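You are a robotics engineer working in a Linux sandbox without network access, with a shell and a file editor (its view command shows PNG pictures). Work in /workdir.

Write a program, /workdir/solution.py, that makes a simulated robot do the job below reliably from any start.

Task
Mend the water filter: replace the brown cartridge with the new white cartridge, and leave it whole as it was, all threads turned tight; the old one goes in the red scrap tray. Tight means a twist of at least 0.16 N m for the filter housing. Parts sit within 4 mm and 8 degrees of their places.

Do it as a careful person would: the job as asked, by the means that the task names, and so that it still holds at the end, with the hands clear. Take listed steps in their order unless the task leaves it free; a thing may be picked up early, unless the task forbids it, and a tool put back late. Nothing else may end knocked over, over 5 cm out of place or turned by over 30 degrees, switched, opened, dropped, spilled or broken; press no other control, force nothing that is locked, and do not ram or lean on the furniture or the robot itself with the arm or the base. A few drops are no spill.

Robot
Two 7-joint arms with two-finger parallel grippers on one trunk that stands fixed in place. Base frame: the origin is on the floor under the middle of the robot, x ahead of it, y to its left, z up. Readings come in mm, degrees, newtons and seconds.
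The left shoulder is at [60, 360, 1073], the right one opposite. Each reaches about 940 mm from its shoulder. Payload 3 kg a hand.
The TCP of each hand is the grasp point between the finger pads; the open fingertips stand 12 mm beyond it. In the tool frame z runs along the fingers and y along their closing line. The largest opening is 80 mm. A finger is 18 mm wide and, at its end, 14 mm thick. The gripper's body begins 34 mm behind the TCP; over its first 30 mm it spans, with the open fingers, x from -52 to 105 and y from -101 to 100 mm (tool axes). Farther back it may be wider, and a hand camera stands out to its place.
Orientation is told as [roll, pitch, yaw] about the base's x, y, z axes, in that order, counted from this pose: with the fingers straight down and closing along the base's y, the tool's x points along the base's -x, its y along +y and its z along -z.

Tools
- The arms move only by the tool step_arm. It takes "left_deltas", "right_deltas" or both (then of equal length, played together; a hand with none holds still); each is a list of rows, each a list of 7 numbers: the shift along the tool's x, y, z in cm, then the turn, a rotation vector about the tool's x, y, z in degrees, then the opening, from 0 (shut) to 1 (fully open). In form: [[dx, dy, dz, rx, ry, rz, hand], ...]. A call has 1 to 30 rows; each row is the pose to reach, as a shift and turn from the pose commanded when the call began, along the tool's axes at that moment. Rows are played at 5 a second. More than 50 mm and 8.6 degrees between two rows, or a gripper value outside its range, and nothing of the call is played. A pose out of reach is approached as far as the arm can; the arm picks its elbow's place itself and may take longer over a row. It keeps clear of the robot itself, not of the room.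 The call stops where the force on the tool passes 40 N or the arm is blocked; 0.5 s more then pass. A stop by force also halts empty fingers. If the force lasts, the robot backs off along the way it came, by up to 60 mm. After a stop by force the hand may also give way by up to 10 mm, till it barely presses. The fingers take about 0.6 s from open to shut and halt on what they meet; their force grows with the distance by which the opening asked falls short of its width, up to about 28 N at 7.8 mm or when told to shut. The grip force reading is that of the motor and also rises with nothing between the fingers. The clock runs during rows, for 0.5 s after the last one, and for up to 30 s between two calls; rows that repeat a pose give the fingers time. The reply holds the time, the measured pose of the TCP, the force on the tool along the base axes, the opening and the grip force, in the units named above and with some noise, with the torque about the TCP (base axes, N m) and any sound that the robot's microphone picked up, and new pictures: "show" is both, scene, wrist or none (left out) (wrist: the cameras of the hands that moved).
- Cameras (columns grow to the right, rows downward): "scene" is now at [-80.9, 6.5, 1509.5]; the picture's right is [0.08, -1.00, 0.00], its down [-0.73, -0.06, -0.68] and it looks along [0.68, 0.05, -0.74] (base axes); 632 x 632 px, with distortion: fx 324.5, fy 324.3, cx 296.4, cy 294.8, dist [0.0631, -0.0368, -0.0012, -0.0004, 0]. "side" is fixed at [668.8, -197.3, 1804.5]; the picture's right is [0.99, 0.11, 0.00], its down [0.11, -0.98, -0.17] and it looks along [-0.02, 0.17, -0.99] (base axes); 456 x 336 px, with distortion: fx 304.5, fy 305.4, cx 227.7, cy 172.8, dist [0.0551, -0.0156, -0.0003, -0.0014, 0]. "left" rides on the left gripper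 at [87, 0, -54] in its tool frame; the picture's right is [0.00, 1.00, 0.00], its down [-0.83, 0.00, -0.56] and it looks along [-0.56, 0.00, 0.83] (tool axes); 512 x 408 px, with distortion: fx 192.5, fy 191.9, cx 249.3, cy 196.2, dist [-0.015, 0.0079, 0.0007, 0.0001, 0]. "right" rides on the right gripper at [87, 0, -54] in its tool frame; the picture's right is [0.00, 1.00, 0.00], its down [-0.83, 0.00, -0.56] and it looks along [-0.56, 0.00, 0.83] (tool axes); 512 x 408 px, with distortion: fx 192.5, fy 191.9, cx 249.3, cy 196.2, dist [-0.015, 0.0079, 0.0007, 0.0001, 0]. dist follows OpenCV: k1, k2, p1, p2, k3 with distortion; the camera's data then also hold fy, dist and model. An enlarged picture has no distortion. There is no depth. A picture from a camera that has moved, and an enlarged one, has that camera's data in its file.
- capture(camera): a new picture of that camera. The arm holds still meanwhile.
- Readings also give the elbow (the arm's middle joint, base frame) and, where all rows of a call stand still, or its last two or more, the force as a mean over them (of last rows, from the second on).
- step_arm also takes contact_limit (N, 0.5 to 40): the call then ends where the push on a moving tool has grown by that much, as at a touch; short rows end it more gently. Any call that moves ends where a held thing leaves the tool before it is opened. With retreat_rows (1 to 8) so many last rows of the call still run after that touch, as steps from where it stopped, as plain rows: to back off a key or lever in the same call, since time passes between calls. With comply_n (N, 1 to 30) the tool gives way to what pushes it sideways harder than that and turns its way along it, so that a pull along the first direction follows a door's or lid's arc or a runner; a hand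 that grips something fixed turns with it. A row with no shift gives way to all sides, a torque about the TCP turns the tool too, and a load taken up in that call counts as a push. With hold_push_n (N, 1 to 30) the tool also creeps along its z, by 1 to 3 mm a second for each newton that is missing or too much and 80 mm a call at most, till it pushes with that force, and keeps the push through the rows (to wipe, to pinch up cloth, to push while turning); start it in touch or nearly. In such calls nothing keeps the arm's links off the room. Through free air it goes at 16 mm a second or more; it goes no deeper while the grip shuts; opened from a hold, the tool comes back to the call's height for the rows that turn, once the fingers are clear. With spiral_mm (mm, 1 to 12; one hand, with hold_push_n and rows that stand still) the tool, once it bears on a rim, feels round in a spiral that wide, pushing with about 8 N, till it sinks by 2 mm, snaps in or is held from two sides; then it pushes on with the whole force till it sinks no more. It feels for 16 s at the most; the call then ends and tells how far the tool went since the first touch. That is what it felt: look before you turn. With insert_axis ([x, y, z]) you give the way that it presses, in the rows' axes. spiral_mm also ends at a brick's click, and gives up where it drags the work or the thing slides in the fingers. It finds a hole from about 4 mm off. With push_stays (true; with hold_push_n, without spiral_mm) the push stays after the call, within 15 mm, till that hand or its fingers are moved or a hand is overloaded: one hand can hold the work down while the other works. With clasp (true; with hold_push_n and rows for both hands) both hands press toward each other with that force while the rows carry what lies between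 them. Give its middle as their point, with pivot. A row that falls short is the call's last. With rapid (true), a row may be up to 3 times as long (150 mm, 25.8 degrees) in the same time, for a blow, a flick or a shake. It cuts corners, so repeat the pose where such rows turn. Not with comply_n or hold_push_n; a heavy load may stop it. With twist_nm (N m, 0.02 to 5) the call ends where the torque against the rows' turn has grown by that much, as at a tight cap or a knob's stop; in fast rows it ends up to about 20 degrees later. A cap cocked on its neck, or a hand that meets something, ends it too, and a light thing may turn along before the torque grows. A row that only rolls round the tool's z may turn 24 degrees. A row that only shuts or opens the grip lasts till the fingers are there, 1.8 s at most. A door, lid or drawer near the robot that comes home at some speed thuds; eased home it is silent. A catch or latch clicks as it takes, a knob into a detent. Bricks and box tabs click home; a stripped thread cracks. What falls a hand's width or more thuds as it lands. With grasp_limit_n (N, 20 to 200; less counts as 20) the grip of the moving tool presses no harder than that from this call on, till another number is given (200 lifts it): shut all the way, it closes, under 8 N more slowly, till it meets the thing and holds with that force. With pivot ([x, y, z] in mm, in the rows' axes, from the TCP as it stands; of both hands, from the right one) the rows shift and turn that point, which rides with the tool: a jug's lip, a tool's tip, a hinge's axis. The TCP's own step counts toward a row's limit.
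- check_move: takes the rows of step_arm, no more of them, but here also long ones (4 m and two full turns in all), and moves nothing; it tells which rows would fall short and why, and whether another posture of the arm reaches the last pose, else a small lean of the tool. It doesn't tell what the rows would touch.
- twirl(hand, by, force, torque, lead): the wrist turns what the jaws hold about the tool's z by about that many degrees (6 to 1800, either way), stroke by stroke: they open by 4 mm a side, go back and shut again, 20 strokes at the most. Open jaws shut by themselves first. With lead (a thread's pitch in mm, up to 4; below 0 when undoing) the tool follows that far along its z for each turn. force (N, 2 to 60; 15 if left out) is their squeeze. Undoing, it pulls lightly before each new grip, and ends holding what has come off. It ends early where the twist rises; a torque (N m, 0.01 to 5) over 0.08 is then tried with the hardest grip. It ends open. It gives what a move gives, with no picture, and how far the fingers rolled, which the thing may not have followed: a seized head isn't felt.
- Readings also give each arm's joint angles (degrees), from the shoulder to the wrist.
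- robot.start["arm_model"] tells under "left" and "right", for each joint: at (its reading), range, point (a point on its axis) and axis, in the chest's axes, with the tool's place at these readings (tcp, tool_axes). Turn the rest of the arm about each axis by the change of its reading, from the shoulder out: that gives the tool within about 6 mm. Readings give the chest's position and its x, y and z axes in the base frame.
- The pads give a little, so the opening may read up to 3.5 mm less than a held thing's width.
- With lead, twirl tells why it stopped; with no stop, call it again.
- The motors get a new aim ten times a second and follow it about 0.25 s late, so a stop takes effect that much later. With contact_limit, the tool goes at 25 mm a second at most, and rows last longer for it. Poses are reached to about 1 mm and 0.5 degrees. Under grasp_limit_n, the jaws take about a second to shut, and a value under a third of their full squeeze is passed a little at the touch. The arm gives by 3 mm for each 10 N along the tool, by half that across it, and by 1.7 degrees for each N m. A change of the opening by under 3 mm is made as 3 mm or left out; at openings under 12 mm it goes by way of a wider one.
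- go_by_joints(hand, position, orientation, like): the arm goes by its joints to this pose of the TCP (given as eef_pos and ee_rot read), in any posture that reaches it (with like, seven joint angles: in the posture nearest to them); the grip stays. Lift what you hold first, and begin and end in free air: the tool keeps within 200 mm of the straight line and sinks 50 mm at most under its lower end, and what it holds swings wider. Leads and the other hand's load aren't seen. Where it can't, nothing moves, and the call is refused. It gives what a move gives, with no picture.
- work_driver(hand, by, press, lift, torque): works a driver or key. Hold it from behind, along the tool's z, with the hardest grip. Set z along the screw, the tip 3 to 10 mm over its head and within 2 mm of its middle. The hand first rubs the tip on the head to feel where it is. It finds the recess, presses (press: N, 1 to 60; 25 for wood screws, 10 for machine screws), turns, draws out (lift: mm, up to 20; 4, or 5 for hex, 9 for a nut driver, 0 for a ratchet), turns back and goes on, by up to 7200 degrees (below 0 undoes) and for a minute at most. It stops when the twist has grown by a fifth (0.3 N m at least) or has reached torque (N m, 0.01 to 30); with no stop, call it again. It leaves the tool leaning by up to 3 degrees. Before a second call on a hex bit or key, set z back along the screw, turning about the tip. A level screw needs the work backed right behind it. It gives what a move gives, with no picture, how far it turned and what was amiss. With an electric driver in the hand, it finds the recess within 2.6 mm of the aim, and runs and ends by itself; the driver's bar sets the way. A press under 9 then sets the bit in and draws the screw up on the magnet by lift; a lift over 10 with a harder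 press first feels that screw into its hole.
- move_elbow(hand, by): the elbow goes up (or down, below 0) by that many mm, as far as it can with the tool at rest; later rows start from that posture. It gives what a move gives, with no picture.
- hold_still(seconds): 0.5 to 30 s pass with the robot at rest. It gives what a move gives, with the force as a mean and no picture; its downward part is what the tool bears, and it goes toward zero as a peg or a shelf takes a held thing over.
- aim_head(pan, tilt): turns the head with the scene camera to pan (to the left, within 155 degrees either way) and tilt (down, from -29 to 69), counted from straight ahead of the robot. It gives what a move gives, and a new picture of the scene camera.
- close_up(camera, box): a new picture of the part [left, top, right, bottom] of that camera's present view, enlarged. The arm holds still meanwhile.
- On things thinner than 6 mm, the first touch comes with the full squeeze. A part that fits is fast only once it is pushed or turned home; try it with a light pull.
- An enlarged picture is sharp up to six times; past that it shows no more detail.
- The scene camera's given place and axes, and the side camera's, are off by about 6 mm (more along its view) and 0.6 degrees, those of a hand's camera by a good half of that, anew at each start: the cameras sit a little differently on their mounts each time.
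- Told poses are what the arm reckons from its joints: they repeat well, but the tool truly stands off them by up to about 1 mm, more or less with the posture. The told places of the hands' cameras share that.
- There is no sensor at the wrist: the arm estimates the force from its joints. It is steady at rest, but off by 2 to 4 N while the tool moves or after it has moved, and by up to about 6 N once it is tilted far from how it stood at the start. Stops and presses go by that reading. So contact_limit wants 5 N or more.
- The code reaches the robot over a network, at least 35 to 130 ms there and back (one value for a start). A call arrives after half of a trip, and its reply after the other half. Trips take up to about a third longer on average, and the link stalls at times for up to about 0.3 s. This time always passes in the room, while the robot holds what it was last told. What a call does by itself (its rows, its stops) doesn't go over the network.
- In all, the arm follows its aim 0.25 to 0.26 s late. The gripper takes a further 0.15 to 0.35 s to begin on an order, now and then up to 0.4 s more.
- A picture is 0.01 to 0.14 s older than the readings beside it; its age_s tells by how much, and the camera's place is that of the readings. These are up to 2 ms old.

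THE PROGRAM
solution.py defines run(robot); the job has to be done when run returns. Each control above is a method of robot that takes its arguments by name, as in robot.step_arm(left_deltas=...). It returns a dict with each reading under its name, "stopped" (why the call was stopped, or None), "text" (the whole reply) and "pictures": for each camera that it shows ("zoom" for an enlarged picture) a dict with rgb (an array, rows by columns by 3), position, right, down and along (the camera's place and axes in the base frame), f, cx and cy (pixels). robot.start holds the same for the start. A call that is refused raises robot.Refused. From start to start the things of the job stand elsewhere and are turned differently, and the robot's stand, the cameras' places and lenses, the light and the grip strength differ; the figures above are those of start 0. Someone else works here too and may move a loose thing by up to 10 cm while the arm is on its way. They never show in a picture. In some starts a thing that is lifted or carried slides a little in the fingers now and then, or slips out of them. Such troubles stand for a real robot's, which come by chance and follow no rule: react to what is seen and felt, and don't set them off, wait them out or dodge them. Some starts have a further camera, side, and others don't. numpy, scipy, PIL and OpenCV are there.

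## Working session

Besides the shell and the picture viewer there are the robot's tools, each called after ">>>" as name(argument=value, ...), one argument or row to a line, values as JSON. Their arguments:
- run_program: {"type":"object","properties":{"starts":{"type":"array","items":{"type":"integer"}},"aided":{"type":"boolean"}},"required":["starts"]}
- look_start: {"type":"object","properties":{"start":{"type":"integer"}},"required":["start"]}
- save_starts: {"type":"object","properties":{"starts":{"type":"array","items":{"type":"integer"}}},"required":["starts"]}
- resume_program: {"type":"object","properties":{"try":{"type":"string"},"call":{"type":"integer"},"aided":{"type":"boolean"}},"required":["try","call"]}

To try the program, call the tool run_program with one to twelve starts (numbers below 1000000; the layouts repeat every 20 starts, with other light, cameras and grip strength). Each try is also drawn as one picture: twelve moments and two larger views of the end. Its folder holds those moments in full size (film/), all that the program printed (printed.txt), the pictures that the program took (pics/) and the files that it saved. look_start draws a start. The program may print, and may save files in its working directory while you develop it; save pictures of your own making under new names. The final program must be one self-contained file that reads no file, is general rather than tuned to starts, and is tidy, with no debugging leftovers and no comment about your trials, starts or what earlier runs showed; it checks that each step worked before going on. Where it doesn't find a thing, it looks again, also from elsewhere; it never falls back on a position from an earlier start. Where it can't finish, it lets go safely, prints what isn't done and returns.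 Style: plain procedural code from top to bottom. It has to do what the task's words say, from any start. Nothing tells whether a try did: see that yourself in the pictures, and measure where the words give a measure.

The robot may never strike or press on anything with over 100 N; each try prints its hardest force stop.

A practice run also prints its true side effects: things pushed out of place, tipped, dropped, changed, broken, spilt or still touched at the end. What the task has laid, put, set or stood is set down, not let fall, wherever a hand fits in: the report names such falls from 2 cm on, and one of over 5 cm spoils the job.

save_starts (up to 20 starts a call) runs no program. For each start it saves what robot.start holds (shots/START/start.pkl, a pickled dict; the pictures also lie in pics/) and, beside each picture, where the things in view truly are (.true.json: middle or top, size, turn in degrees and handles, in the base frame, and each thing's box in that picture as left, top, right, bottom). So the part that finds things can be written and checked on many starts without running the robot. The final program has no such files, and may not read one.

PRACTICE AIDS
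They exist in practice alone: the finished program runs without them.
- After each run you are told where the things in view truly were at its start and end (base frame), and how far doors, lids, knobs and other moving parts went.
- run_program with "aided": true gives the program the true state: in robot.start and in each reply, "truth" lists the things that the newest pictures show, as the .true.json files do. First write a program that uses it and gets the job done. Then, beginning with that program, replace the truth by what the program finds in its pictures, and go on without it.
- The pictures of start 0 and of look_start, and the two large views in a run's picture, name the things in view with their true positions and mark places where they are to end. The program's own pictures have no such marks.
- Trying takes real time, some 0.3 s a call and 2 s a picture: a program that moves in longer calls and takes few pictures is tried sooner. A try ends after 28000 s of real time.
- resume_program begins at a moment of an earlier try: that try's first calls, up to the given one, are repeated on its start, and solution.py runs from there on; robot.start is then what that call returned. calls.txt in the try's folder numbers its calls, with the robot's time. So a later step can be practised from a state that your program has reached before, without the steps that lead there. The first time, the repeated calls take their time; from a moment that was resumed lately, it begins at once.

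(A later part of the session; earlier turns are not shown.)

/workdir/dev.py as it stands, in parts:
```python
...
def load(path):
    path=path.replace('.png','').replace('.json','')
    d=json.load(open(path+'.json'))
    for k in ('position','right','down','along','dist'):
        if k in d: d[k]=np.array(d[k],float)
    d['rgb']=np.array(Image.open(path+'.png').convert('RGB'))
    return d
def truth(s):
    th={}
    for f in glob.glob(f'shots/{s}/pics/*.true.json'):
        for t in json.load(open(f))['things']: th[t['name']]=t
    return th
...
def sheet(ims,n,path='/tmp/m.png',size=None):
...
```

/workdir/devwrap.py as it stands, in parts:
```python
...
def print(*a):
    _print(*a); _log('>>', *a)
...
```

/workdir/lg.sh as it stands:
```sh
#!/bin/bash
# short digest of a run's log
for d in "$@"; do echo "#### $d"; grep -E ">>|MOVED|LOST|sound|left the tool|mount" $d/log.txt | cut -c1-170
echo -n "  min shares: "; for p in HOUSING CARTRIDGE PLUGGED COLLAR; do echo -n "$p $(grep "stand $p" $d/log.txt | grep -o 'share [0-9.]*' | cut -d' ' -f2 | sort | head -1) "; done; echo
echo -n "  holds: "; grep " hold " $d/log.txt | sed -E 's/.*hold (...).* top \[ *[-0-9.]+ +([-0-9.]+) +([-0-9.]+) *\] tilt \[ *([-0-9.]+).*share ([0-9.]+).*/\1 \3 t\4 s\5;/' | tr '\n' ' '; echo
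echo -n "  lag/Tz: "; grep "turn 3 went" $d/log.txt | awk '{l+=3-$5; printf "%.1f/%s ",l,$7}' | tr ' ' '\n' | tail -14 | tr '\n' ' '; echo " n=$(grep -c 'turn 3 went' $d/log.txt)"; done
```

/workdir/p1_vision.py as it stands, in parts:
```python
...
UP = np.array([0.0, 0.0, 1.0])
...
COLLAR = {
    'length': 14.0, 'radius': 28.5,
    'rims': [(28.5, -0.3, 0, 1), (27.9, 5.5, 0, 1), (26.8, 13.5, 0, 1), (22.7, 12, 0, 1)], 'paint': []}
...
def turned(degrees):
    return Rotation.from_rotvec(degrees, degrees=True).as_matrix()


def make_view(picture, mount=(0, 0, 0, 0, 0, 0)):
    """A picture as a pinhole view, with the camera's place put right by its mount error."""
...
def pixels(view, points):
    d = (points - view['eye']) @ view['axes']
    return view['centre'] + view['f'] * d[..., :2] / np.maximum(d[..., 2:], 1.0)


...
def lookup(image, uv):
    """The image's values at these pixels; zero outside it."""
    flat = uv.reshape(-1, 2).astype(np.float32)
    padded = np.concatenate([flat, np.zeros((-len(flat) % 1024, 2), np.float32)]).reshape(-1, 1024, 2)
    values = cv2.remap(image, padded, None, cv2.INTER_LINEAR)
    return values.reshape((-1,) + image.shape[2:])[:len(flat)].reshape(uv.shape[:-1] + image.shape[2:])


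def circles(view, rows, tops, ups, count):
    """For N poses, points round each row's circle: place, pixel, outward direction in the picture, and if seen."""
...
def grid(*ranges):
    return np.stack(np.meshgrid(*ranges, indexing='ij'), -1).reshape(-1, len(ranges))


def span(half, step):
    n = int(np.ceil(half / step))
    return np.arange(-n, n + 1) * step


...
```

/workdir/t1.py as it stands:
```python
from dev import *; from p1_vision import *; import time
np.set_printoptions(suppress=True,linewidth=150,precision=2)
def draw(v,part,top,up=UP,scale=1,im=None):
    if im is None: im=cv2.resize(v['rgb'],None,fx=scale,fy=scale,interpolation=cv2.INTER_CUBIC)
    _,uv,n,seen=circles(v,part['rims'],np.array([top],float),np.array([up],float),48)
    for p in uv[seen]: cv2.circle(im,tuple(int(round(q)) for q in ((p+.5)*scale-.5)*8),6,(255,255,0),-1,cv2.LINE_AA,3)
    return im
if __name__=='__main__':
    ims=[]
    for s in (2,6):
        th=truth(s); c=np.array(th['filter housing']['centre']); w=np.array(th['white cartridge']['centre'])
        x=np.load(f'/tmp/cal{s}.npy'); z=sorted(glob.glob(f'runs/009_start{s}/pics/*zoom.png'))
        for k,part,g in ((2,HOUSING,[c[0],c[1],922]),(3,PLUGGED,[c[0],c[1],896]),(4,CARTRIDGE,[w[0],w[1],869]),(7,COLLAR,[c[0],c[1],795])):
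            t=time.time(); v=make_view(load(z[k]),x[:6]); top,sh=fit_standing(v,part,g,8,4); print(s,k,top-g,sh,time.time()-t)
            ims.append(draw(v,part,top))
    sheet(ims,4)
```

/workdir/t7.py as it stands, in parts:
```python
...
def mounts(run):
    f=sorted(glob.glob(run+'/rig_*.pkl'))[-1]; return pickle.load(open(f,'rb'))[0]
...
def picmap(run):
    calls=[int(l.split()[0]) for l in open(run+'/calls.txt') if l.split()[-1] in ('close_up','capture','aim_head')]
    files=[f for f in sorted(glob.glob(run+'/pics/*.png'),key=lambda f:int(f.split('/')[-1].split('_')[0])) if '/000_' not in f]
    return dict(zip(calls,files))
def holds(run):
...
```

>>> run_program(
  starts=[1,4,7,8,10,11],
  aided=true,
)

```text
start 1: the program crashed; ended at 218 s after 159 calls; force stops 0; side effects: none; picture: runs/013_start1/film.png
truly, at the start (base frame, mm): water filter base middle [734.0, -31.0, 815.0], turned -98.0 degrees; white cartridge middle [754.0, 229.0, 811.0], turned -80.0 degrees; cartridge stopper middle [732.0, 15.0, 899.0], turned -98.0 degrees; filter housing middle [732.0, 15.0, 852.0], turned -98.0 degrees; brown cartridge middle [732.0, 15.0, 838.0], turned -98.0 degrees; filter scrap top [724.0, -345.0, 754.0], turned -106.0 degrees; red scrap tray middle [724.0, -345.0, 767.0], turned -106.0 degrees; water filter leaflet middle [949.0, -281.0, 883.0], turned -91.0 degrees; teal tray middle [754.0, 229.0, 756.0], turned -80.0 degrees
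truly, at the end (base frame, mm): water filter base middle [734.0, -31.0, 815.0], turned -98.0 degrees; white cartridge middle [753.0, 233.0, 811.0], turned -76.0 degrees; cartridge stopper middle [753.0, 233.0, 872.0], turned -139.0 degrees; filter housing middle [622.0, 107.0, 820.0], turned -2.0 degrees; brown cartridge middle [724.0, -344.0, 811.0], turned -127.0 degrees; filter scrap top [724.0, -345.0, 754.0], turned -106.0 degrees; teal tray middle [754.0, 229.0, 756.0], turned -80.0 degrees
Could not put the old cartridge in the red tray: the right hand does not reach.
Could not set the new cartridge on the filter: the new cartridge slipped out.
Traceback (most recent call last):
  File "solution.py", line 837, in run
    step(rig)
    ~~~~^^^^^
  File "solution.py", line 914, in g
    return f(rig)
  File "solution.py", line 770, in seat_new
    top, yaw = locate(rig, 'left', 'new cartridge', over=HOVER + 15)
               ~~~~~~^^^^^^^^^^^^^^^^^^^^^^^^^^^^^^^^^^^^^^^^^^^^^^^
  File "solution.py", line 491, in locate
    top, share = fit_standing(look(rig, hand, guess, 55), part, guess, 14, 5)
                              ~~~~^^^^^^^^^^^^^^^^^^^^^^
  File "solution.py", line 448, in look
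    return make_view(enlarged(rig, camera, points, margin), rig['mount'][camera])
                     ~~~~~~~~^^^^^^^^^^^^^^^^^^^^^^^^^^^^^
  File "solution.py", line 444, in enlarged
    return ask(rig, 'close_up', camera=camera, box=[int(v) for v in box])['pictures']['zoom']
           ~~~^^^^^^^^^^^^^^^^^^^^^^^^^^^^^^^^^^^^^^^^^^^^^^^^^^^^^^^^^^^
  File "solution.py", line 872, in ask
    if n in _LAST and np.linalg.norm(c - _LAST[n]) > (10 if n == 'filter housing' else 3): _log('  MOVED', r['time'], n, _LAST[n], c, 'tilt', t['tilt'], 'yaw', t['yaw'])
                                                                                                           ~^^^^^^^^
KeyError: 'time'

start 4: the program crashed; ended at 335 s after 262 calls; force stops 0; side effects: none; picture: runs/013_start4/film.png
truly, at the start (base frame, mm): water filter base middle [545.0, -48.0, 815.0], turned -76.0 degrees; white cartridge middle [578.0, 259.0, 811.0], turned -63.0 degrees; cartridge stopper middle [526.0, -7.0, 899.0], turned -76.0 degrees; filter housing middle [526.0, -7.0, 852.0], turned -76.0 degrees; brown cartridge middle [526.0, -7.0, 838.0], turned -76.0 degrees; filter scrap top [561.0, -287.0, 754.0], turned -82.0 degrees; red scrap tray middle [561.0, -287.0, 767.0], turned -82.0 degrees; water filter leaflet middle [812.0, -187.0, 883.0], turned -86.0 degrees; teal tray middle [578.0, 259.0, 756.0], turned -63.0 degrees
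truly, at the end (base frame, mm): water filter base middle [541.0, -48.0, 815.0], turned -79.0 degrees; white cartridge middle [524.0, -6.0, 838.0], turned -66.0 degrees; cartridge stopper middle [524.0, -6.0, 899.0], turned -49.0 degrees; filter housing middle [524.0, -6.0, 852.0], turned 18.0 degrees; brown cartridge middle [566.0, -288.0, 811.0], turned -45.0 degrees; filter scrap top [561.0, -286.0, 754.0], turned -82.0 degrees; teal tray middle [578.0, 259.0, 756.0], turned -63.0 degrees; red scrap tray middle [561.0, -286.0, 767.0], turned -82.0 degrees; water filter leaflet middle [812.0, -187.0, 883.0], turned -86.0 degrees
The housing is tight, at a twist of about 0.59 N m.
Traceback (most recent call last):
  File "solution.py", line 837, in run
    step(rig)
    ~~~~^^^^^
  File "solution.py", line 914, in g
    return f(rig)
  File "solution.py", line 810, in screw_on
    top, _ = locate(rig, 'left', 'housing', rig['now']['left_ee_rot'][2])
             ~~~~~~^^^^^^^^^^^^^^^^^^^^^^^^^^^^^^^^^^^^^^^^^^^^^^^^^^^^^^
  File "solution.py", line 491, in locate
    top, share = fit_standing(look(rig, hand, guess, 55), part, guess, 14, 5)
                              ~~~~^^^^^^^^^^^^^^^^^^^^^^
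  File "solution.py", line 448, in look
    return make_view(enlarged(rig, camera, points, margin), rig['mount'][camera])
                     ~~~~~~~~^^^^^^^^^^^^^^^^^^^^^^^^^^^^^
  File "solution.py", line 444, in enlarged
    return ask(rig, 'close_up', camera=camera, box=[int(v) for v in box])['pictures']['zoom']
           ~~~^^^^^^^^^^^^^^^^^^^^^^^^^^^^^^^^^^^^^^^^^^^^^^^^^^^^^^^^^^^
  File "solution.py", line 872, in ask
    if n in _LAST and np.linalg.norm(c - _LAST[n]) > (10 if n == 'filter housing' else 3): _log('  MOVED', r['time'], n, _LAST[n], c, 'tilt', t['tilt'], 'yaw', t['yaw'])
                                                                                                           ~^^^^^^^^
KeyError: 'time'

start 7: the program crashed; ended at 354 s after 263 calls; force stops 0; side effects: none; picture: runs/013_start7/film.png
truly, at the start (base frame, mm): water filter base middle [633.0, 103.0, 815.0], turned -74.0 degrees; white cartridge middle [635.0, 354.0, 811.0], turned -74.0 degrees; cartridge stopper middle [612.0, 144.0, 899.0], turned -74.0 degrees; filter housing middle [612.0, 144.0, 852.0], turned -74.0 degrees; brown cartridge middle [612.0, 144.0, 838.0], turned -74.0 degrees; filter scrap top [610.0, -193.0, 754.0], turned -76.0 degrees; water filter leaflet middle [897.0, -104.0, 883.0], turned -81.0 degrees; teal tray middle [635.0, 354.0, 756.0], turned -74.0 degrees; red scrap tray middle [610.0, -193.0, 767.0], turned -76.0 degrees
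truly, at the end (base frame, mm): water filter base middle [617.0, 98.0, 815.0], turned -97.0 degrees; white cartridge middle [614.0, 143.0, 838.0], turned -112.0 degrees; cartridge stopper middle [614.0, 143.0, 899.0], turned -80.0 degrees; filter housing middle [614.0, 143.0, 852.0], turned 0.0 degrees; brown cartridge middle [614.0, -194.0, 811.0], turned -60.0 degrees; filter scrap top [610.0, -193.0, 754.0], turned -76.0 degrees; teal tray middle [635.0, 354.0, 756.0], turned -74.0 degrees; red scrap tray middle [610.0, -193.0, 767.0], turned -76.0 degrees; water filter leaflet middle [897.0, -104.0, 883.0], turned -81.0 degrees
The housing is tight, at a twist of about 0.41 N m.
Traceback (most recent call last):
  File "solution.py", line 837, in run
    step(rig)
    ~~~~^^^^^
  File "solution.py", line 914, in g
    return f(rig)
  File "solution.py", line 810, in screw_on
    top, _ = locate(rig, 'left', 'housing', rig['now']['left_ee_rot'][2])
             ~~~~~~^^^^^^^^^^^^^^^^^^^^^^^^^^^^^^^^^^^^^^^^^^^^^^^^^^^^^^
  File "solution.py", line 491, in locate
    top, share = fit_standing(look(rig, hand, guess, 55), part, guess, 14, 5)
                              ~~~~^^^^^^^^^^^^^^^^^^^^^^
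  File "solution.py", line 448, in look
    return make_view(enlarged(rig, camera, points, margin), rig['mount'][camera])
                     ~~~~~~~~^^^^^^^^^^^^^^^^^^^^^^^^^^^^^
  File "solution.py", line 444, in enlarged
    return ask(rig, 'close_up', camera=camera, box=[int(v) for v in box])['pictures']['zoom']
           ~~~^^^^^^^^^^^^^^^^^^^^^^^^^^^^^^^^^^^^^^^^^^^^^^^^^^^^^^^^^^^
  File "solution.py", line 872, in ask
    if n in _LAST and np.linalg.norm(c - _LAST[n]) > (10 if n == 'filter housing' else 3): _log('  MOVED', r['time'], n, _LAST[n], c, 'tilt', t['tilt'], 'yaw', t['yaw'])
                                                                                                           ~^^^^^^^^
KeyError: 'time'

start 8: the program ran to its end; ended at 169 s after 134 calls; force stops 0; side effects: filter spent is still touched; picture: runs/013_start8/film.png
truly, at the start (base frame, mm): water filter base middle [609.0, 3.0, 815.0], turned -119.0 degrees; white cartridge middle [650.0, 301.0, 811.0], turned -104.0 degrees; cartridge stopper middle [623.0, 46.0, 899.0], turned -119.0 degrees; filter housing middle [623.0, 46.0, 852.0], turned -119.0 degrees; brown cartridge middle [623.0, 46.0, 838.0], turned -119.0 degrees; filter scrap top [591.0, -228.0, 754.0], turned -85.0 degrees; red scrap tray middle [591.0, -228.0, 767.0], turned -85.0 degrees; water filter leaflet middle [904.0, -143.0, 883.0], turned -85.0 degrees; teal tray middle [650.0, 301.0, 756.0], turned -104.0 degrees
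truly, at the end (base frame, mm): water filter base middle [609.0, 3.0, 815.0], turned -118.0 degrees; white cartridge middle [650.0, 301.0, 811.0], turned -104.0 degrees; cartridge stopper middle [651.0, 301.0, 872.0], turned -148.0 degrees; filter housing middle [534.0, 171.0, 820.0], turned -22.0 degrees; brown cartridge middle [600.0, -227.0, 871.0], turned -133.0 degrees; filter scrap top [591.0, -228.0, 754.0], turned -85.0 degrees; red scrap tray middle [591.0, -228.0, 767.0], turned -85.0 degrees; water filter leaflet middle [904.0, -143.0, 883.0], turned -85.0 degrees
Could not put the old cartridge in the red tray: the red tray is not to be seen.
Could not put the old cartridge in the red tray: the red tray is not to be seen.
Not done: put the old cartridge in the red tray; set the new cartridge on the filter; put the housing back; screw the housing tight; take the hands clear.

start 10: the program ran to its end; ended at 264 s after 199 calls; force stops 0; side effects: filter housing is still touched; picture: runs/013_start10/film.png
truly, at the start (base frame, mm): water filter base middle [450.0, -56.0, 815.0], turned -73.0 degrees; white cartridge middle [507.0, 262.0, 811.0], turned -98.0 degrees; cartridge stopper middle [428.0, -16.0, 899.0], turned -73.0 degrees; filter housing middle [428.0, -16.0, 852.0], turned -73.0 degrees; brown cartridge middle [428.0, -16.0, 838.0], turned -73.0 degrees; filter scrap top [462.0, -304.0, 754.0], turned -90.0 degrees; water filter leaflet middle [701.0, -232.0, 883.0], turned -88.0 degrees; red scrap tray middle [462.0, -304.0, 767.0], turned -90.0 degrees; teal tray middle [507.0, 262.0, 756.0], turned -98.0 degrees
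truly, at the end (base frame, mm): water filter base middle [450.0, -55.0, 815.0], turned -72.0 degrees; white cartridge middle [428.0, -15.0, 838.0], turned -97.0 degrees; cartridge stopper middle [428.0, -15.0, 899.0], turned -59.0 degrees; filter housing middle [426.0, -13.0, 1010.0], turned 25.0 degrees; brown cartridge middle [467.0, -303.0, 811.0], turned -42.0 degrees; filter scrap top [463.0, -303.0, 754.0], turned -90.0 degrees; red scrap tray middle [463.0, -303.0, 767.0], turned -90.0 degrees; water filter leaflet middle [701.0, -232.0, 883.0], turned -88.0 degrees; teal tray middle [507.0, 262.0, 756.0], turned -98.0 degrees
Could not put the housing back: the housing does not go down into its place.
Could not put the housing back: the housing does not go down into its place.
Not done: put the housing back; screw the housing tight; take the hands clear.

start 11: the program ran to its end; ended at 340 s after 259 calls; force stops 0; side effects: none; picture: runs/013_start11/film.png
truly, at the start (base frame, mm): water filter base middle [704.0, -34.0, 815.0], turned -113.0 degrees; white cartridge middle [713.0, 206.0, 811.0], turned -90.0 degrees; cartridge stopper middle [714.0, 10.0, 899.0], turned -113.0 degrees; filter housing middle [714.0, 10.0, 852.0], turned -113.0 degrees; brown cartridge middle [714.0, 10.0, 838.0], turned -113.0 degrees; filter scrap top [702.0, -302.0, 754.0], turned -79.0 degrees; red scrap tray middle [702.0, -302.0, 767.0], turned -79.0 degrees; teal tray middle [713.0, 206.0, 756.0], turned -90.0 degrees
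truly, at the end (base frame, mm): water filter base middle [703.0, -34.0, 815.0], turned -117.0 degrees; white cartridge middle [716.0, 9.0, 838.0], turned -108.0 degrees; cartridge stopper middle [716.0, 9.0, 899.0], turned -145.0 degrees; filter housing middle [716.0, 9.0, 852.0], turned -20.0 degrees; brown cartridge middle [706.0, -304.0, 811.0], turned -128.0 degrees; filter scrap top [702.0, -302.0, 754.0], turned -79.0 degrees
The housing is tight, at a twist of about 0.59 N m.
The filter is mended.
```

```bash
cd /workdir; sed -i "s/_log('  MOVED', r\['time'\]/_log('  MOVED', rig['now']['time']/" devwrap.py; ./lg.sh runs/013_start{1,4,7,8,10,11}; grep -A22 "put the housing back" runs/013_start10/log.txt | tail -24 | cut -c1-170; grep "turn 3 went" runs/013_start7/log.txt | awk '{l+=3-$5; printf "%.1f/%s ",l,$7}'
```

```text
#### runs/013_start1
[11]   mount [ 1.3  3.3 -3.1 -0.1  0.  -0. ] [732.1  15.3 921.9] 0.11 err [0.1 0.3]
[114]   mount [ 2.  -2.9 -9.6  0.1 -0.1 -0.1] [731.4  14.6 895.9] 0.28 err [-0.6 -0.4]
[127] >> Could not put the old cartridge in the red tray: the right hand does not reach.
[155]   stop 214.4 stopped in row 4 (left hand): the held thing left the tool; the commanded pose i
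[155]   let go new cartridge 214.4 foot [752.5 230.6 804.6] [2.7, 0.1, 0.0] LOST
[156] >> Could not set the new cartridge on the filter: the new cartridge slipped out.
  min shares: HOUSING 0.80 CARTRIDGE 0.78 PLUGGED 0.67 COLLAR  
  holds: HOU -23.9 t-0.5 s0.65; HOU -24.1 t0.3 s0.69; STO -0.1 t6.8 s0.70; STO 0.6 t-0. s0.96; CAR -24.1 t0.2 s0.90; CAR -23.9 t-0.1 s0.80; 
  lag/Tz:  n=0
#### runs/013_start4
[13]   mount [-1.1 -0.2  6.6  0.   0.   0. ] [525.5  -6.3 922.1] 0.20 err [-0.5  0.7]
[119]   mount [-0.6  0.6  2.6 -0.  -0.   0. ] [525.9  -6.1 896. ] 0.08 err [-0.1  0.9]
[258] >> The housing is tight, at a twist of about 0.59 N m.
  min shares: HOUSING 0.77 CARTRIDGE 0.81 PLUGGED 0.62 COLLAR 0.85 
  holds: HOU -23.1 t0.1 s0.81; HOU -23. t-0.4 s0.71; STO -1.6 t0. s0.87; STO -1.1 t-0. s0.93; CAR -24.3 t-0.1 s0.83; CAR -24.7 t0.1 s0.75; PLU -10.5 t0.2 s0.67; PLU -9.8 t-0.1 s0.69; HOU -23.8 t-0.2 s0.87; HOU -23.7 t-0.3 s0.81; 
  lag/Tz: -0.0/-0.04 -0.1/-0.06 -0.3/-0.05 -0.3/0.01 -0.0/0.01 0.1/0.03 0.3/0.05 0.1/0.04 0.4/0.13 0.3/0.16 0.3/0.24 0.4/0.23 0.5/0.27 1.0/0.55  n=26
#### runs/013_start7
[13]   mount [-3.5 -5.1 -0.4  0.1 -0.1  0. ] [612.9 142.9 922. ] 0.09 err [ 0.9 -1.1]
[118]   mount [-0.1  3.3 12.1 -0.   0.   0. ] [611.7 144.6 896.1] 0.18 err [-1.3  0.6]
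[259] >> The housing is tight, at a twist of about 0.41 N m.
  min shares: HOUSING 0.82 CARTRIDGE 0.68 PLUGGED 0.68 COLLAR 0.82 
  holds: HOU -22.2 t-0.7 s0.76; HOU -22.8 t0.6 s0.90; STO -0.1 t0.2 s0.99; STO 0.4 t-1. s0.95; CAR -22.3 t-0.1 s0.73; CAR -22. t-0.2 s0.76; PLU -9.8 t0.3 s0.73; PLU -9.9 t0.3 s0.67; HOU -23.5 t-0.6 s0.78; HOU -23.7 t-0. s0.81; 
  lag/Tz: 0.1/0.17 0.2/0.24 0.4/0.25 0.4/0.25 0.4/0.31 0.3/0.21 0.5/0.48 0.7/0.47 0.5/0.56 0.5/0.41 0.3/0.25 0.7/0.35 0.6/0.41 0.6/0.36  n=32
#### runs/013_start8
[13]   mount [-4.9 -0.   4.2 -0.  -0.1  0. ] [623.3  47.  922. ] 0.21 err [0.3 1. ]
[114]   mount [1.1 1.8 4.1 0.  0.1 0. ] [623.8  45.4 896. ] 0.42 err [ 0.8 -0.6]
[132] >> Could not put the old cartridge in the red tray: the red tray is not to be seen.
[134] >> Could not put the old cartridge in the red tray: the red tray is not to be seen.
[134] >> Not done: put the old cartridge in the red tray; set the new cartridge on the filter; put the housing back; screw the housing tight; take the hands clear.
  min shares: HOUSING 0.84 CARTRIDGE 0.83 PLUGGED 0.70 COLLAR  
  holds: HOU -24.4 t-0.2 s0.72; HOU -24. t0.1 s0.69; STO -0.4 t0.2 s0.91; STO -0.5 t0. s0.97; CAR -23.3 t-0.1 s0.90; 
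  lag/Tz:  n=0
#### runs/013_start10
[13]   mount [1.3 0.5 9.2 0.  0.1 0. ] [427.9 -15.6 922.1] 0.18 err [-0.1  0.4]
[114]   mount [-1.7  2.3  5.5 -0.  -0.   0. ] [428.4 -14.5 896. ] 0.10 err [0.4 0.5]
[188] >> Could not put the housing back: the housing does not go down into its place.
[199] >> Could not put the housing back: the housing does not go down into its place.
[199] >> Not done: put the housing back; screw the housing tight; take the hands clear.
  min shares: HOUSING 0.83 CARTRIDGE 0.83 PLUGGED 0.72 COLLAR 0.51 
  holds: HOU -23.7 t0.5 s0.86; HOU -22.8 t-0. s0.78; STO -0.6 t-0.1 s0.75; STO -0.3 t-0.3 s0.82; CAR -22.7 t0.2 s0.89; CAR -22.9 t0. s0.86; PLU -10. t0.2 s0.81; PLU -9.7 t0.4 s0.82; HOU -23.6 t-0.2 s0.86; HOU -23.9 t0. s0.76; HOU -23.6 t-0.3 s0.74; HOU -23.6 t-0.4 s0.77; HOU -23.7 t0.2 s0.67; HOU -23.7 t-0.4 s0.80; HOU -23.7 t-0.4 s0.78; 
  lag/Tz:  n=0
#### runs/013_start11
[13]   mount [ 1.5  0.4  3.6  0.   0.  -0. ] [713.9   9.7 922. ] 0.09 err [-0.1 -0.3]
[118]   mount [ 3.3  1.8  5.4 -0.   0.1  0. ] [712.6  10.5 896. ] 0.17 err [-0.4  0.5]
[254] >> The housing is tight, at a twist of about 0.59 N m.
[259] >> The filter is mended.
  min shares: HOUSING 0.80 CARTRIDGE 0.77 PLUGGED 0.68 COLLAR 0.47 
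  holds: HOU -24.2 t-0.6 s0.81; HOU -23.8 t-0.1 s0.84; STO -1. t-0.3 s0.81; STO -0.5 t-0.7 s0.83; CAR -23.3 t0.1 s0.82; CAR -23.4 t0.2 s0.84; PLU -9.9 t0.1 s0.76; PLU -9.8 t0.4 s0.82; HOU -23.4 t-0.3 s0.84; HOU -22.9 t-0.4 s0.72; 
  lag/Tz: -0.0/-0.10 -0.1/-0.07 -0.3/-0.01 -0.1/0.03 0.1/0.06 0.2/0.05 0.1/0.07 0.3/0.17 0.3/0.19 0.5/0.20 0.2/0.21 0.2/0.23 0.5/0.30 1.0/0.57  n=26
[166] == put the housing back 213.7 wall 312
[169]   stand HOUSING [681.  164.3 890.7] d [0.2 0.  0. ] share 0.85 score 0.47 err [-1.   0.3]
[174]   grip housing 225.1 55.4 [680.8, 163.9, 866.8] [0.8, 0.1, -0.5]
[176]   hold HOUSING top [ -0.3  -0.4 -23.6] tilt [-0.2  0. ] share 0.86 midz 879.2 true [([682.0, 164.0, 880.0], 0)]
[179]   stand COLLAR [426.8 -13.3 781. ] d [-1.5  1.4  0. ] share 0.51 score 0.78 err [-1.2  0.7]
[180]   hold HOUSING top [ -0.2  -0.9 -23.9] tilt [0. 0.] share 0.76 midz 1006.8 true [([429.0, -14.0, 1007.0], 0)]
[184]   stop 242.3 stopped in row 6 (left hand): the force on the tool changed by as much as was as
[185]   hold HOUSING top [ -0.3  -0.5 -23.6] tilt [-0.3  0. ] share 0.74 midz 864.9 true [([427.0, -12.0, 866.0], 0)]
[186]   stop 243.8 stopped in row 3 (left hand): the force on the tool changed by as much as was as
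[187]   hold HOUSING top [ -0.4  -0.5 -23.6] tilt [-0.4  0. ] share 0.77 midz 864.9 true [([428.0, -12.0, 866.0], 0)]
[188] >> Could not put the housing back: the housing does not go down into its place.
[188] == put the housing back 247.6 wall 360
[190]   stand COLLAR [426.  -13.4 781. ] d [-0.8 -0.1  0. ] share 0.53 score 0.76 err [-2.  -0.4]
[191]   hold HOUSING top [ -0.1  -0.3 -23.7] tilt [0.2 0. ] share 0.67 midz 1007.6 true [([428.0, -13.0, 1009.0], 1)]
[195]   stop 258.9 stopped in row 5 (left hand): the force on the tool changed by as much as was as
[196]   hold HOUSING top [ -0.4  -0.3 -23.7] tilt [-0.4  0. ] share 0.80 midz 864.9 true [([427.0, -13.0, 866.0], 0)]
[197]   stop 260.2 stopped in row 3 (left hand): the force on the tool changed by as much as was as
[198]   hold HOUSING top [ -0.4  -0.3 -23.7] tilt [-0.4  0. ] share 0.78 midz 864.9 true [([427.0, -12.0, 866.0], 0)]
[199] >> Could not put the housing back: the housing does not go down into its place.
[199] >> Not done: put the housing back; screw the housing tight; take the hands clear.
0.1/-0.08 0.0/-0.09 0.1/-0.09 0.0/-0.04 0.1/0.00 0.0/-0.08 0.1/-0.06 0.1/-0.09 0.0/0.01 0.1/0.00 -0.1/0.05 -0.1/0.07 -0.1/0.02 0.0/0.01 -0.1/-0.03 -0.2/-0.03 -0.1/-0.03 0.2/0.06 0.1/0.17 0.2/0.24 0.4/0.25 0.4/0.25 0.4/0.31 0.3/0.21 0.5/0.48 0.7/0.47 0.5/0.56 0.5/0.41 0.3/0.25 0.7/0.35 0.6/0.41 0.6/0.36 
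```

```bash
cd /workdir
sed -n '120,128p' runs/013_start1/calls.txt | tr '\n' ';'; grep -E "^\[12[0-9]\]" runs/013_start1/log.txt | cut -c1-150; grep -E "^\[1[23][0-9]\]" runs/013_start8/log.txt | cut -c1-150;  cat > t9.py <<'EOF'
from t7 import *
ims=[]
for run,n in (('runs/013_start10',179),('runs/013_start11',None),('runs/013_start7',None)):
    rig=mounts(run); pm=picmap(run)
    for l in [l for l in open(run+'/log.txt') if 'stand COLLAR' in l][:2]:
        n=int(l[1:l.index(']')]); v=make_view(load(pm[n]),rig['mount']['left']); top=np.array(re.search(r'COLLAR \[(.*?)\]',l)[1].split(),float)
        print(l[:130]); u=np.int32(pixels(v,top)*2); ims.append(draw(v,COLLAR,top,scale=2)[max(u[1]-260,0):u[1]+160,u[0]-250:u[0]+250])
run='runs/013_start8'; pm=picmap(run)
for n in (131,132):
    v=make_view(load(pm[n])); im=v['rgb'].copy(); red=((v['tint'][..., 0] > 0.35) & (v['logs'][..., 0] > 3.2)); 
    im[(cv2.morphologyEx(red.astype(np.uint8),cv2.MORPH_GRADIENT,np.ones((2,2)))>0)]=(0,255,0); ims.append(im[:420,-500:])
sheet(ims,4)
EOF
python t9.py
```

```text
120 170.1 s step_arm;121 172.7 s step_arm;122 173.6 s step_arm;123 174.4 s step_arm;124 176.5 s step_arm;125 178.8 s step_arm;126 178.9 s close_up;127 179.3 s capture;128 179.5 s capture;[124]   grip old cartridge 176.5 41.6 [731.2, 15.0, 871.3] [-0.7, -1.3, 2.2]
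[126]   hold CARTRIDGE top [  0.   -0.5 -24.1] tilt [ 0.2 -0.3] share 0.90 midz 957.7 true [([731.0, 14.0, 958.0], 0)]
[127]   red [1040.4  130.3  754. ] [724.0, -345.0, 767.0]
[127] >> Could not put the old cartridge in the red tray: the right hand does not reach.
[127] == put the old cartridge in the red tray 178.8 wall 252
[129]   red [ 723.7 -343.2  754. ] [724.0, -345.0, 767.0]
[122]   grip old cartridge 161.4 42.2 [623.8, 45.3, 871.9] [-0.1, -0.7, -0.8]
[124]   hold CARTRIDGE top [  0.1  -0.5 -23.3] tilt [-0.1 -0.1] share 0.90 midz 957.3 true [([623.0, 44.0, 958.0], 0)]
[125]   red [ 593.6 -210.2  754. ] [591.0, -228.0, 767.0]
[129]   red [ 601.7 -228.1  754. ] [591.0, -228.0, 767.0]
[132] >> Could not put the old cartridge in the red tray: the red tray is not to be seen.
[132] == put the old cartridge in the red tray 168.8 wall 257
[134] >> Could not put the old cartridge in the red tray: the red tray is not to be seen.
[134] >> Not done: put the old cartridge in the red tray; set the new cartridge on the filter; put the housing back; screw the housing tight; take the
[156]   stand COLLAR [428.3 -14.7 781. ] d [1.4 0.4 0. ] share 0.84 score 0.74 err [0.3 0.3]

[179]   stand COLLAR [426.8 -13.3 781. ] d [-1.5  1.4  0. ] share 0.51 score 0.78 err [-1.2  0.7]

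[155]   stand COLLAR [713.4  10.2 781. ] d [1.9 1.  0. ] share 0.96 score 0.79 err [0.4 0.2]

[178]   stand COLLAR [712.8  11.  781. ] d [-0.6  0.7  0. ] share 0.47 score 0.82 err [-1.2 -0. ]

[154]   stand COLLAR [612.9 143.2 781. ] d [ 1.8 -0.5  0. ] share 0.95 score 0.79 err [ 1.9 -1.8]

[175]   stand COLLAR [613.1 143.3 781. ] d [0.2 0.1 0. ] share 0.82 score 0.79 err [ 1.1 -0.7]
```

View /tmp/m.png

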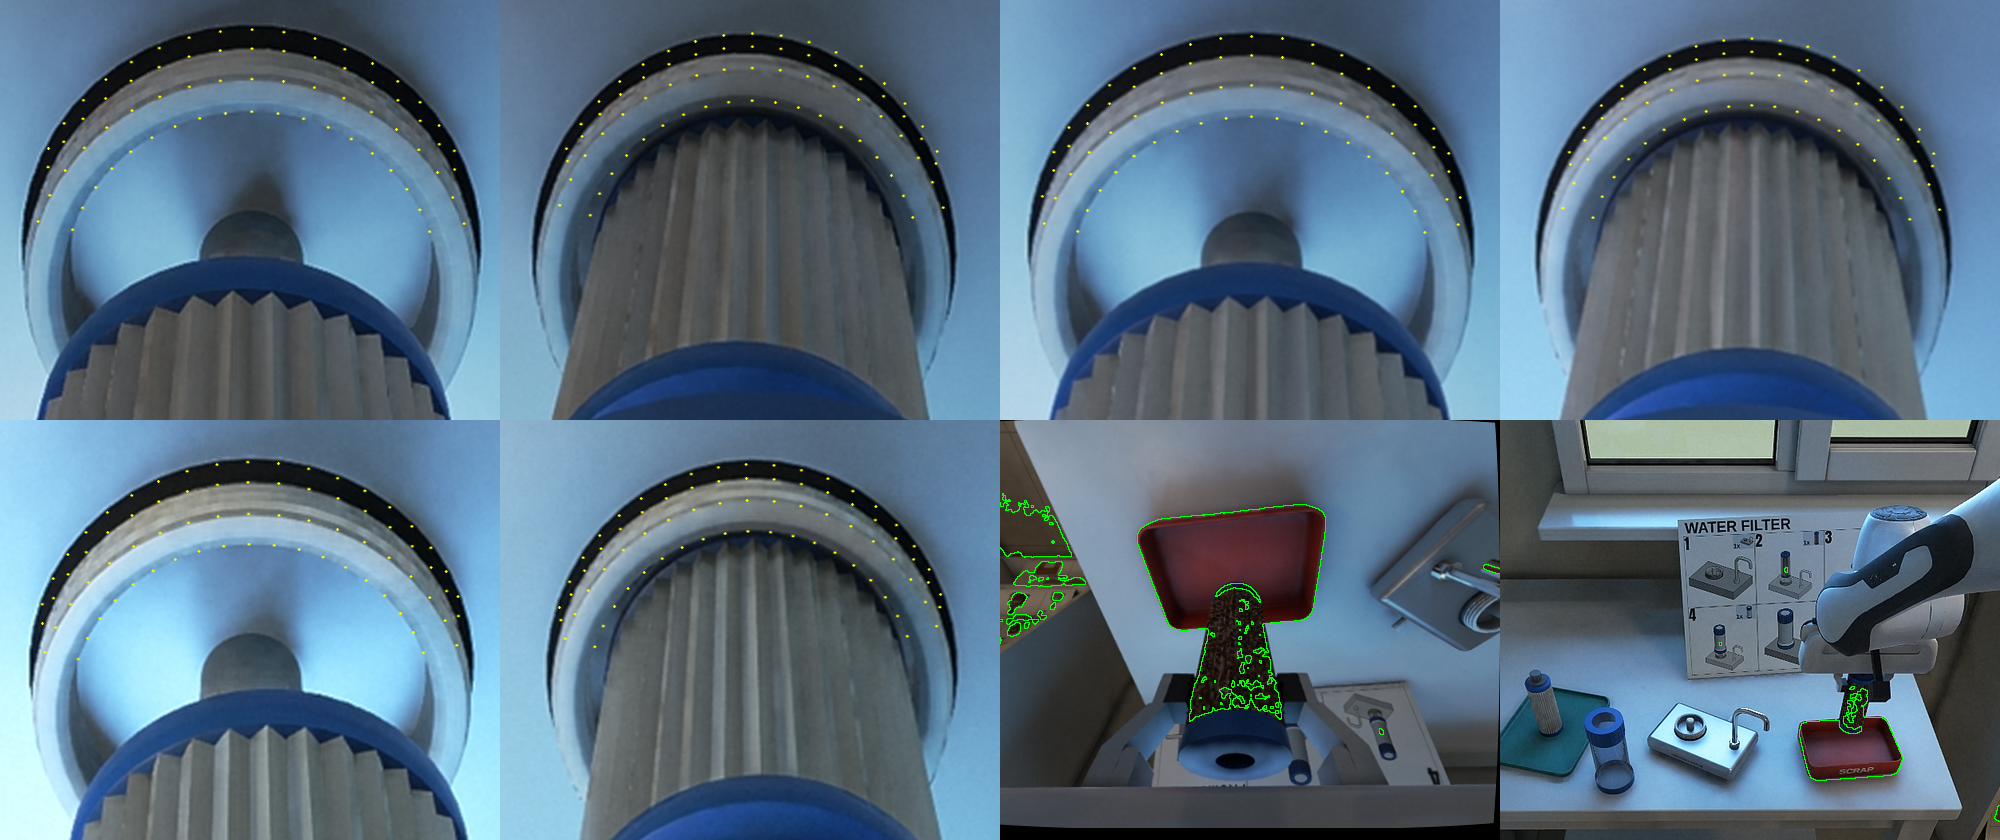

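```bash
cd /workdir; cat > t10.py <<'EOF'
from t7 import *
# colour statistics by true geometry
for s in (0,1,4,7,8,10,11):
    run=glob.glob(f'runs/01[23]_start{s}')[0]; rig=mounts(run); pm=picmap(run); th=truth(s)
    c=np.array(th['filter scrap']['top']); R=turned([0,0,th['filter scrap']['yaw']])
    n=[k for k,f in pm.items() if f.endswith('right.png')]
    if not n: n=[130]
    v=make_view(load(pm[n[-1]]),rig['mount']['right' if 'right' in pm[n[-1]] else 'scene'])
    P=c+grid(span(65,5),span(40,5),[0])@R.T; t=lookup(v['tint'],pixels(v,P)); lg=lookup(v['logs'],pixels(v,P))
    out='red R %s B %s logR %s'%(np.percentile(t[:,0],[25,50,90]),np.percentile(t[:,2],[10,50,75]),np.percentile(lg[:,0],[25,50]))
    for k,name,part,v,place,axes in holds(run):
        white=np.percentile(v['logs'][...,1],85)
        if name in('CARTRIDGE','PLUGGED') and name not in out:
            _,uv,_,seen=circles(v,[(20,-h,0,1) for h in range(20,90,4)],(place+part['depth']*UP)[None],UP[None],36); t=lookup(v['tint'],uv[seen]); g=lookup(v['logs'],uv[seen])[:,1]-white
            out+=' | %s R %s B %s G %s'%(name,np.percentile(t[:,0],[50,95]),np.percentile(t[:,2],[50]),np.percentile(g,[50]))
    for l in [l for l in open(run+'/log.txt') if 'stand COLLAR' in l][:1]:
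        n=int(l[1:l.index(']')]); v=make_view(load(pm[n]),rig['mount']['left']); top=np.array(re.search(r'COLLAR \[(.*?)\]',l)[1].split(),float)
        _,uv,_,seen=circles(v,[(28.2,2.6,0,1),(31,0,0,1),(27.3,9.5,0,1)],top[None],UP[None],36); g=lookup(v['logs'],uv)[0,...,1]-np.percentile(v['logs'][...,1],85)
        out+=' | collar %s'%np.array([np.median(a[b]) for a,b in zip(g,seen[0])])
    print(s,out)
EOF
python t10.py
```

```text
0 red R [0.53 0.57 0.83] B [-0.11  0.07  0.08] logR [4.4  4.66] | CARTRIDGE R [0.33 0.48] B [-0.23] G [-1.48] | PLUGGED R [0.18 0.24] B [-0.14] G [-0.51] | collar [-2.11 -0.59 -0.63]
1 red R [0.64 0.7  0.81] B [-0.04  0.03  0.05] logR [4.63 4.88] | CARTRIDGE R [0.39 0.52] B [-0.27] G [-1.1]
4 red R [0.65 0.71 0.78] B [-0.05  0.    0.02] logR [4.57 4.8 ] | CARTRIDGE R [0.31 0.46] B [-0.22] G [-1.47] | PLUGGED R [0.2  0.24] B [-0.14] G [-0.48] | collar [-2.09 -0.58 -0.56]
7 red R [0.67 0.74 0.83] B [-0.22 -0.01  0.01] logR [4.53 4.8 ] | CARTRIDGE R [0.25 0.39] B [-0.16] G [-1.45] | PLUGGED R [0.16 0.2 ] B [-0.12] G [-0.41] | collar [-2.02 -0.56 -0.48]
8 red R [0.74 0.79 0.86] B [-0.08 -0.04 -0.02] logR [4.19 4.4 ] | CARTRIDGE R [0.46 0.59] B [-0.32] G [-1.2]
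10 red R [0.7  0.75 0.83] B [-0.03 -0.01  0.01] logR [4.75 4.89] | CARTRIDGE R [0.33 0.47] B [-0.21] G [-1.43] | PLUGGED R [0.17 0.23] B [-0.12] G [-0.44] | collar [-2.14 -0.76 -0.63]
11 red R [0.64 0.72 0.79] B [-0.14  0.03  0.05] logR [4.33 4.6 ] | CARTRIDGE R [0.36 0.48] B [-0.23] G [-1.24] | PLUGGED R [0.22 0.26] B [-0.13] G [-0.39] | collar [-2.09 -0.62 -0.55]
```

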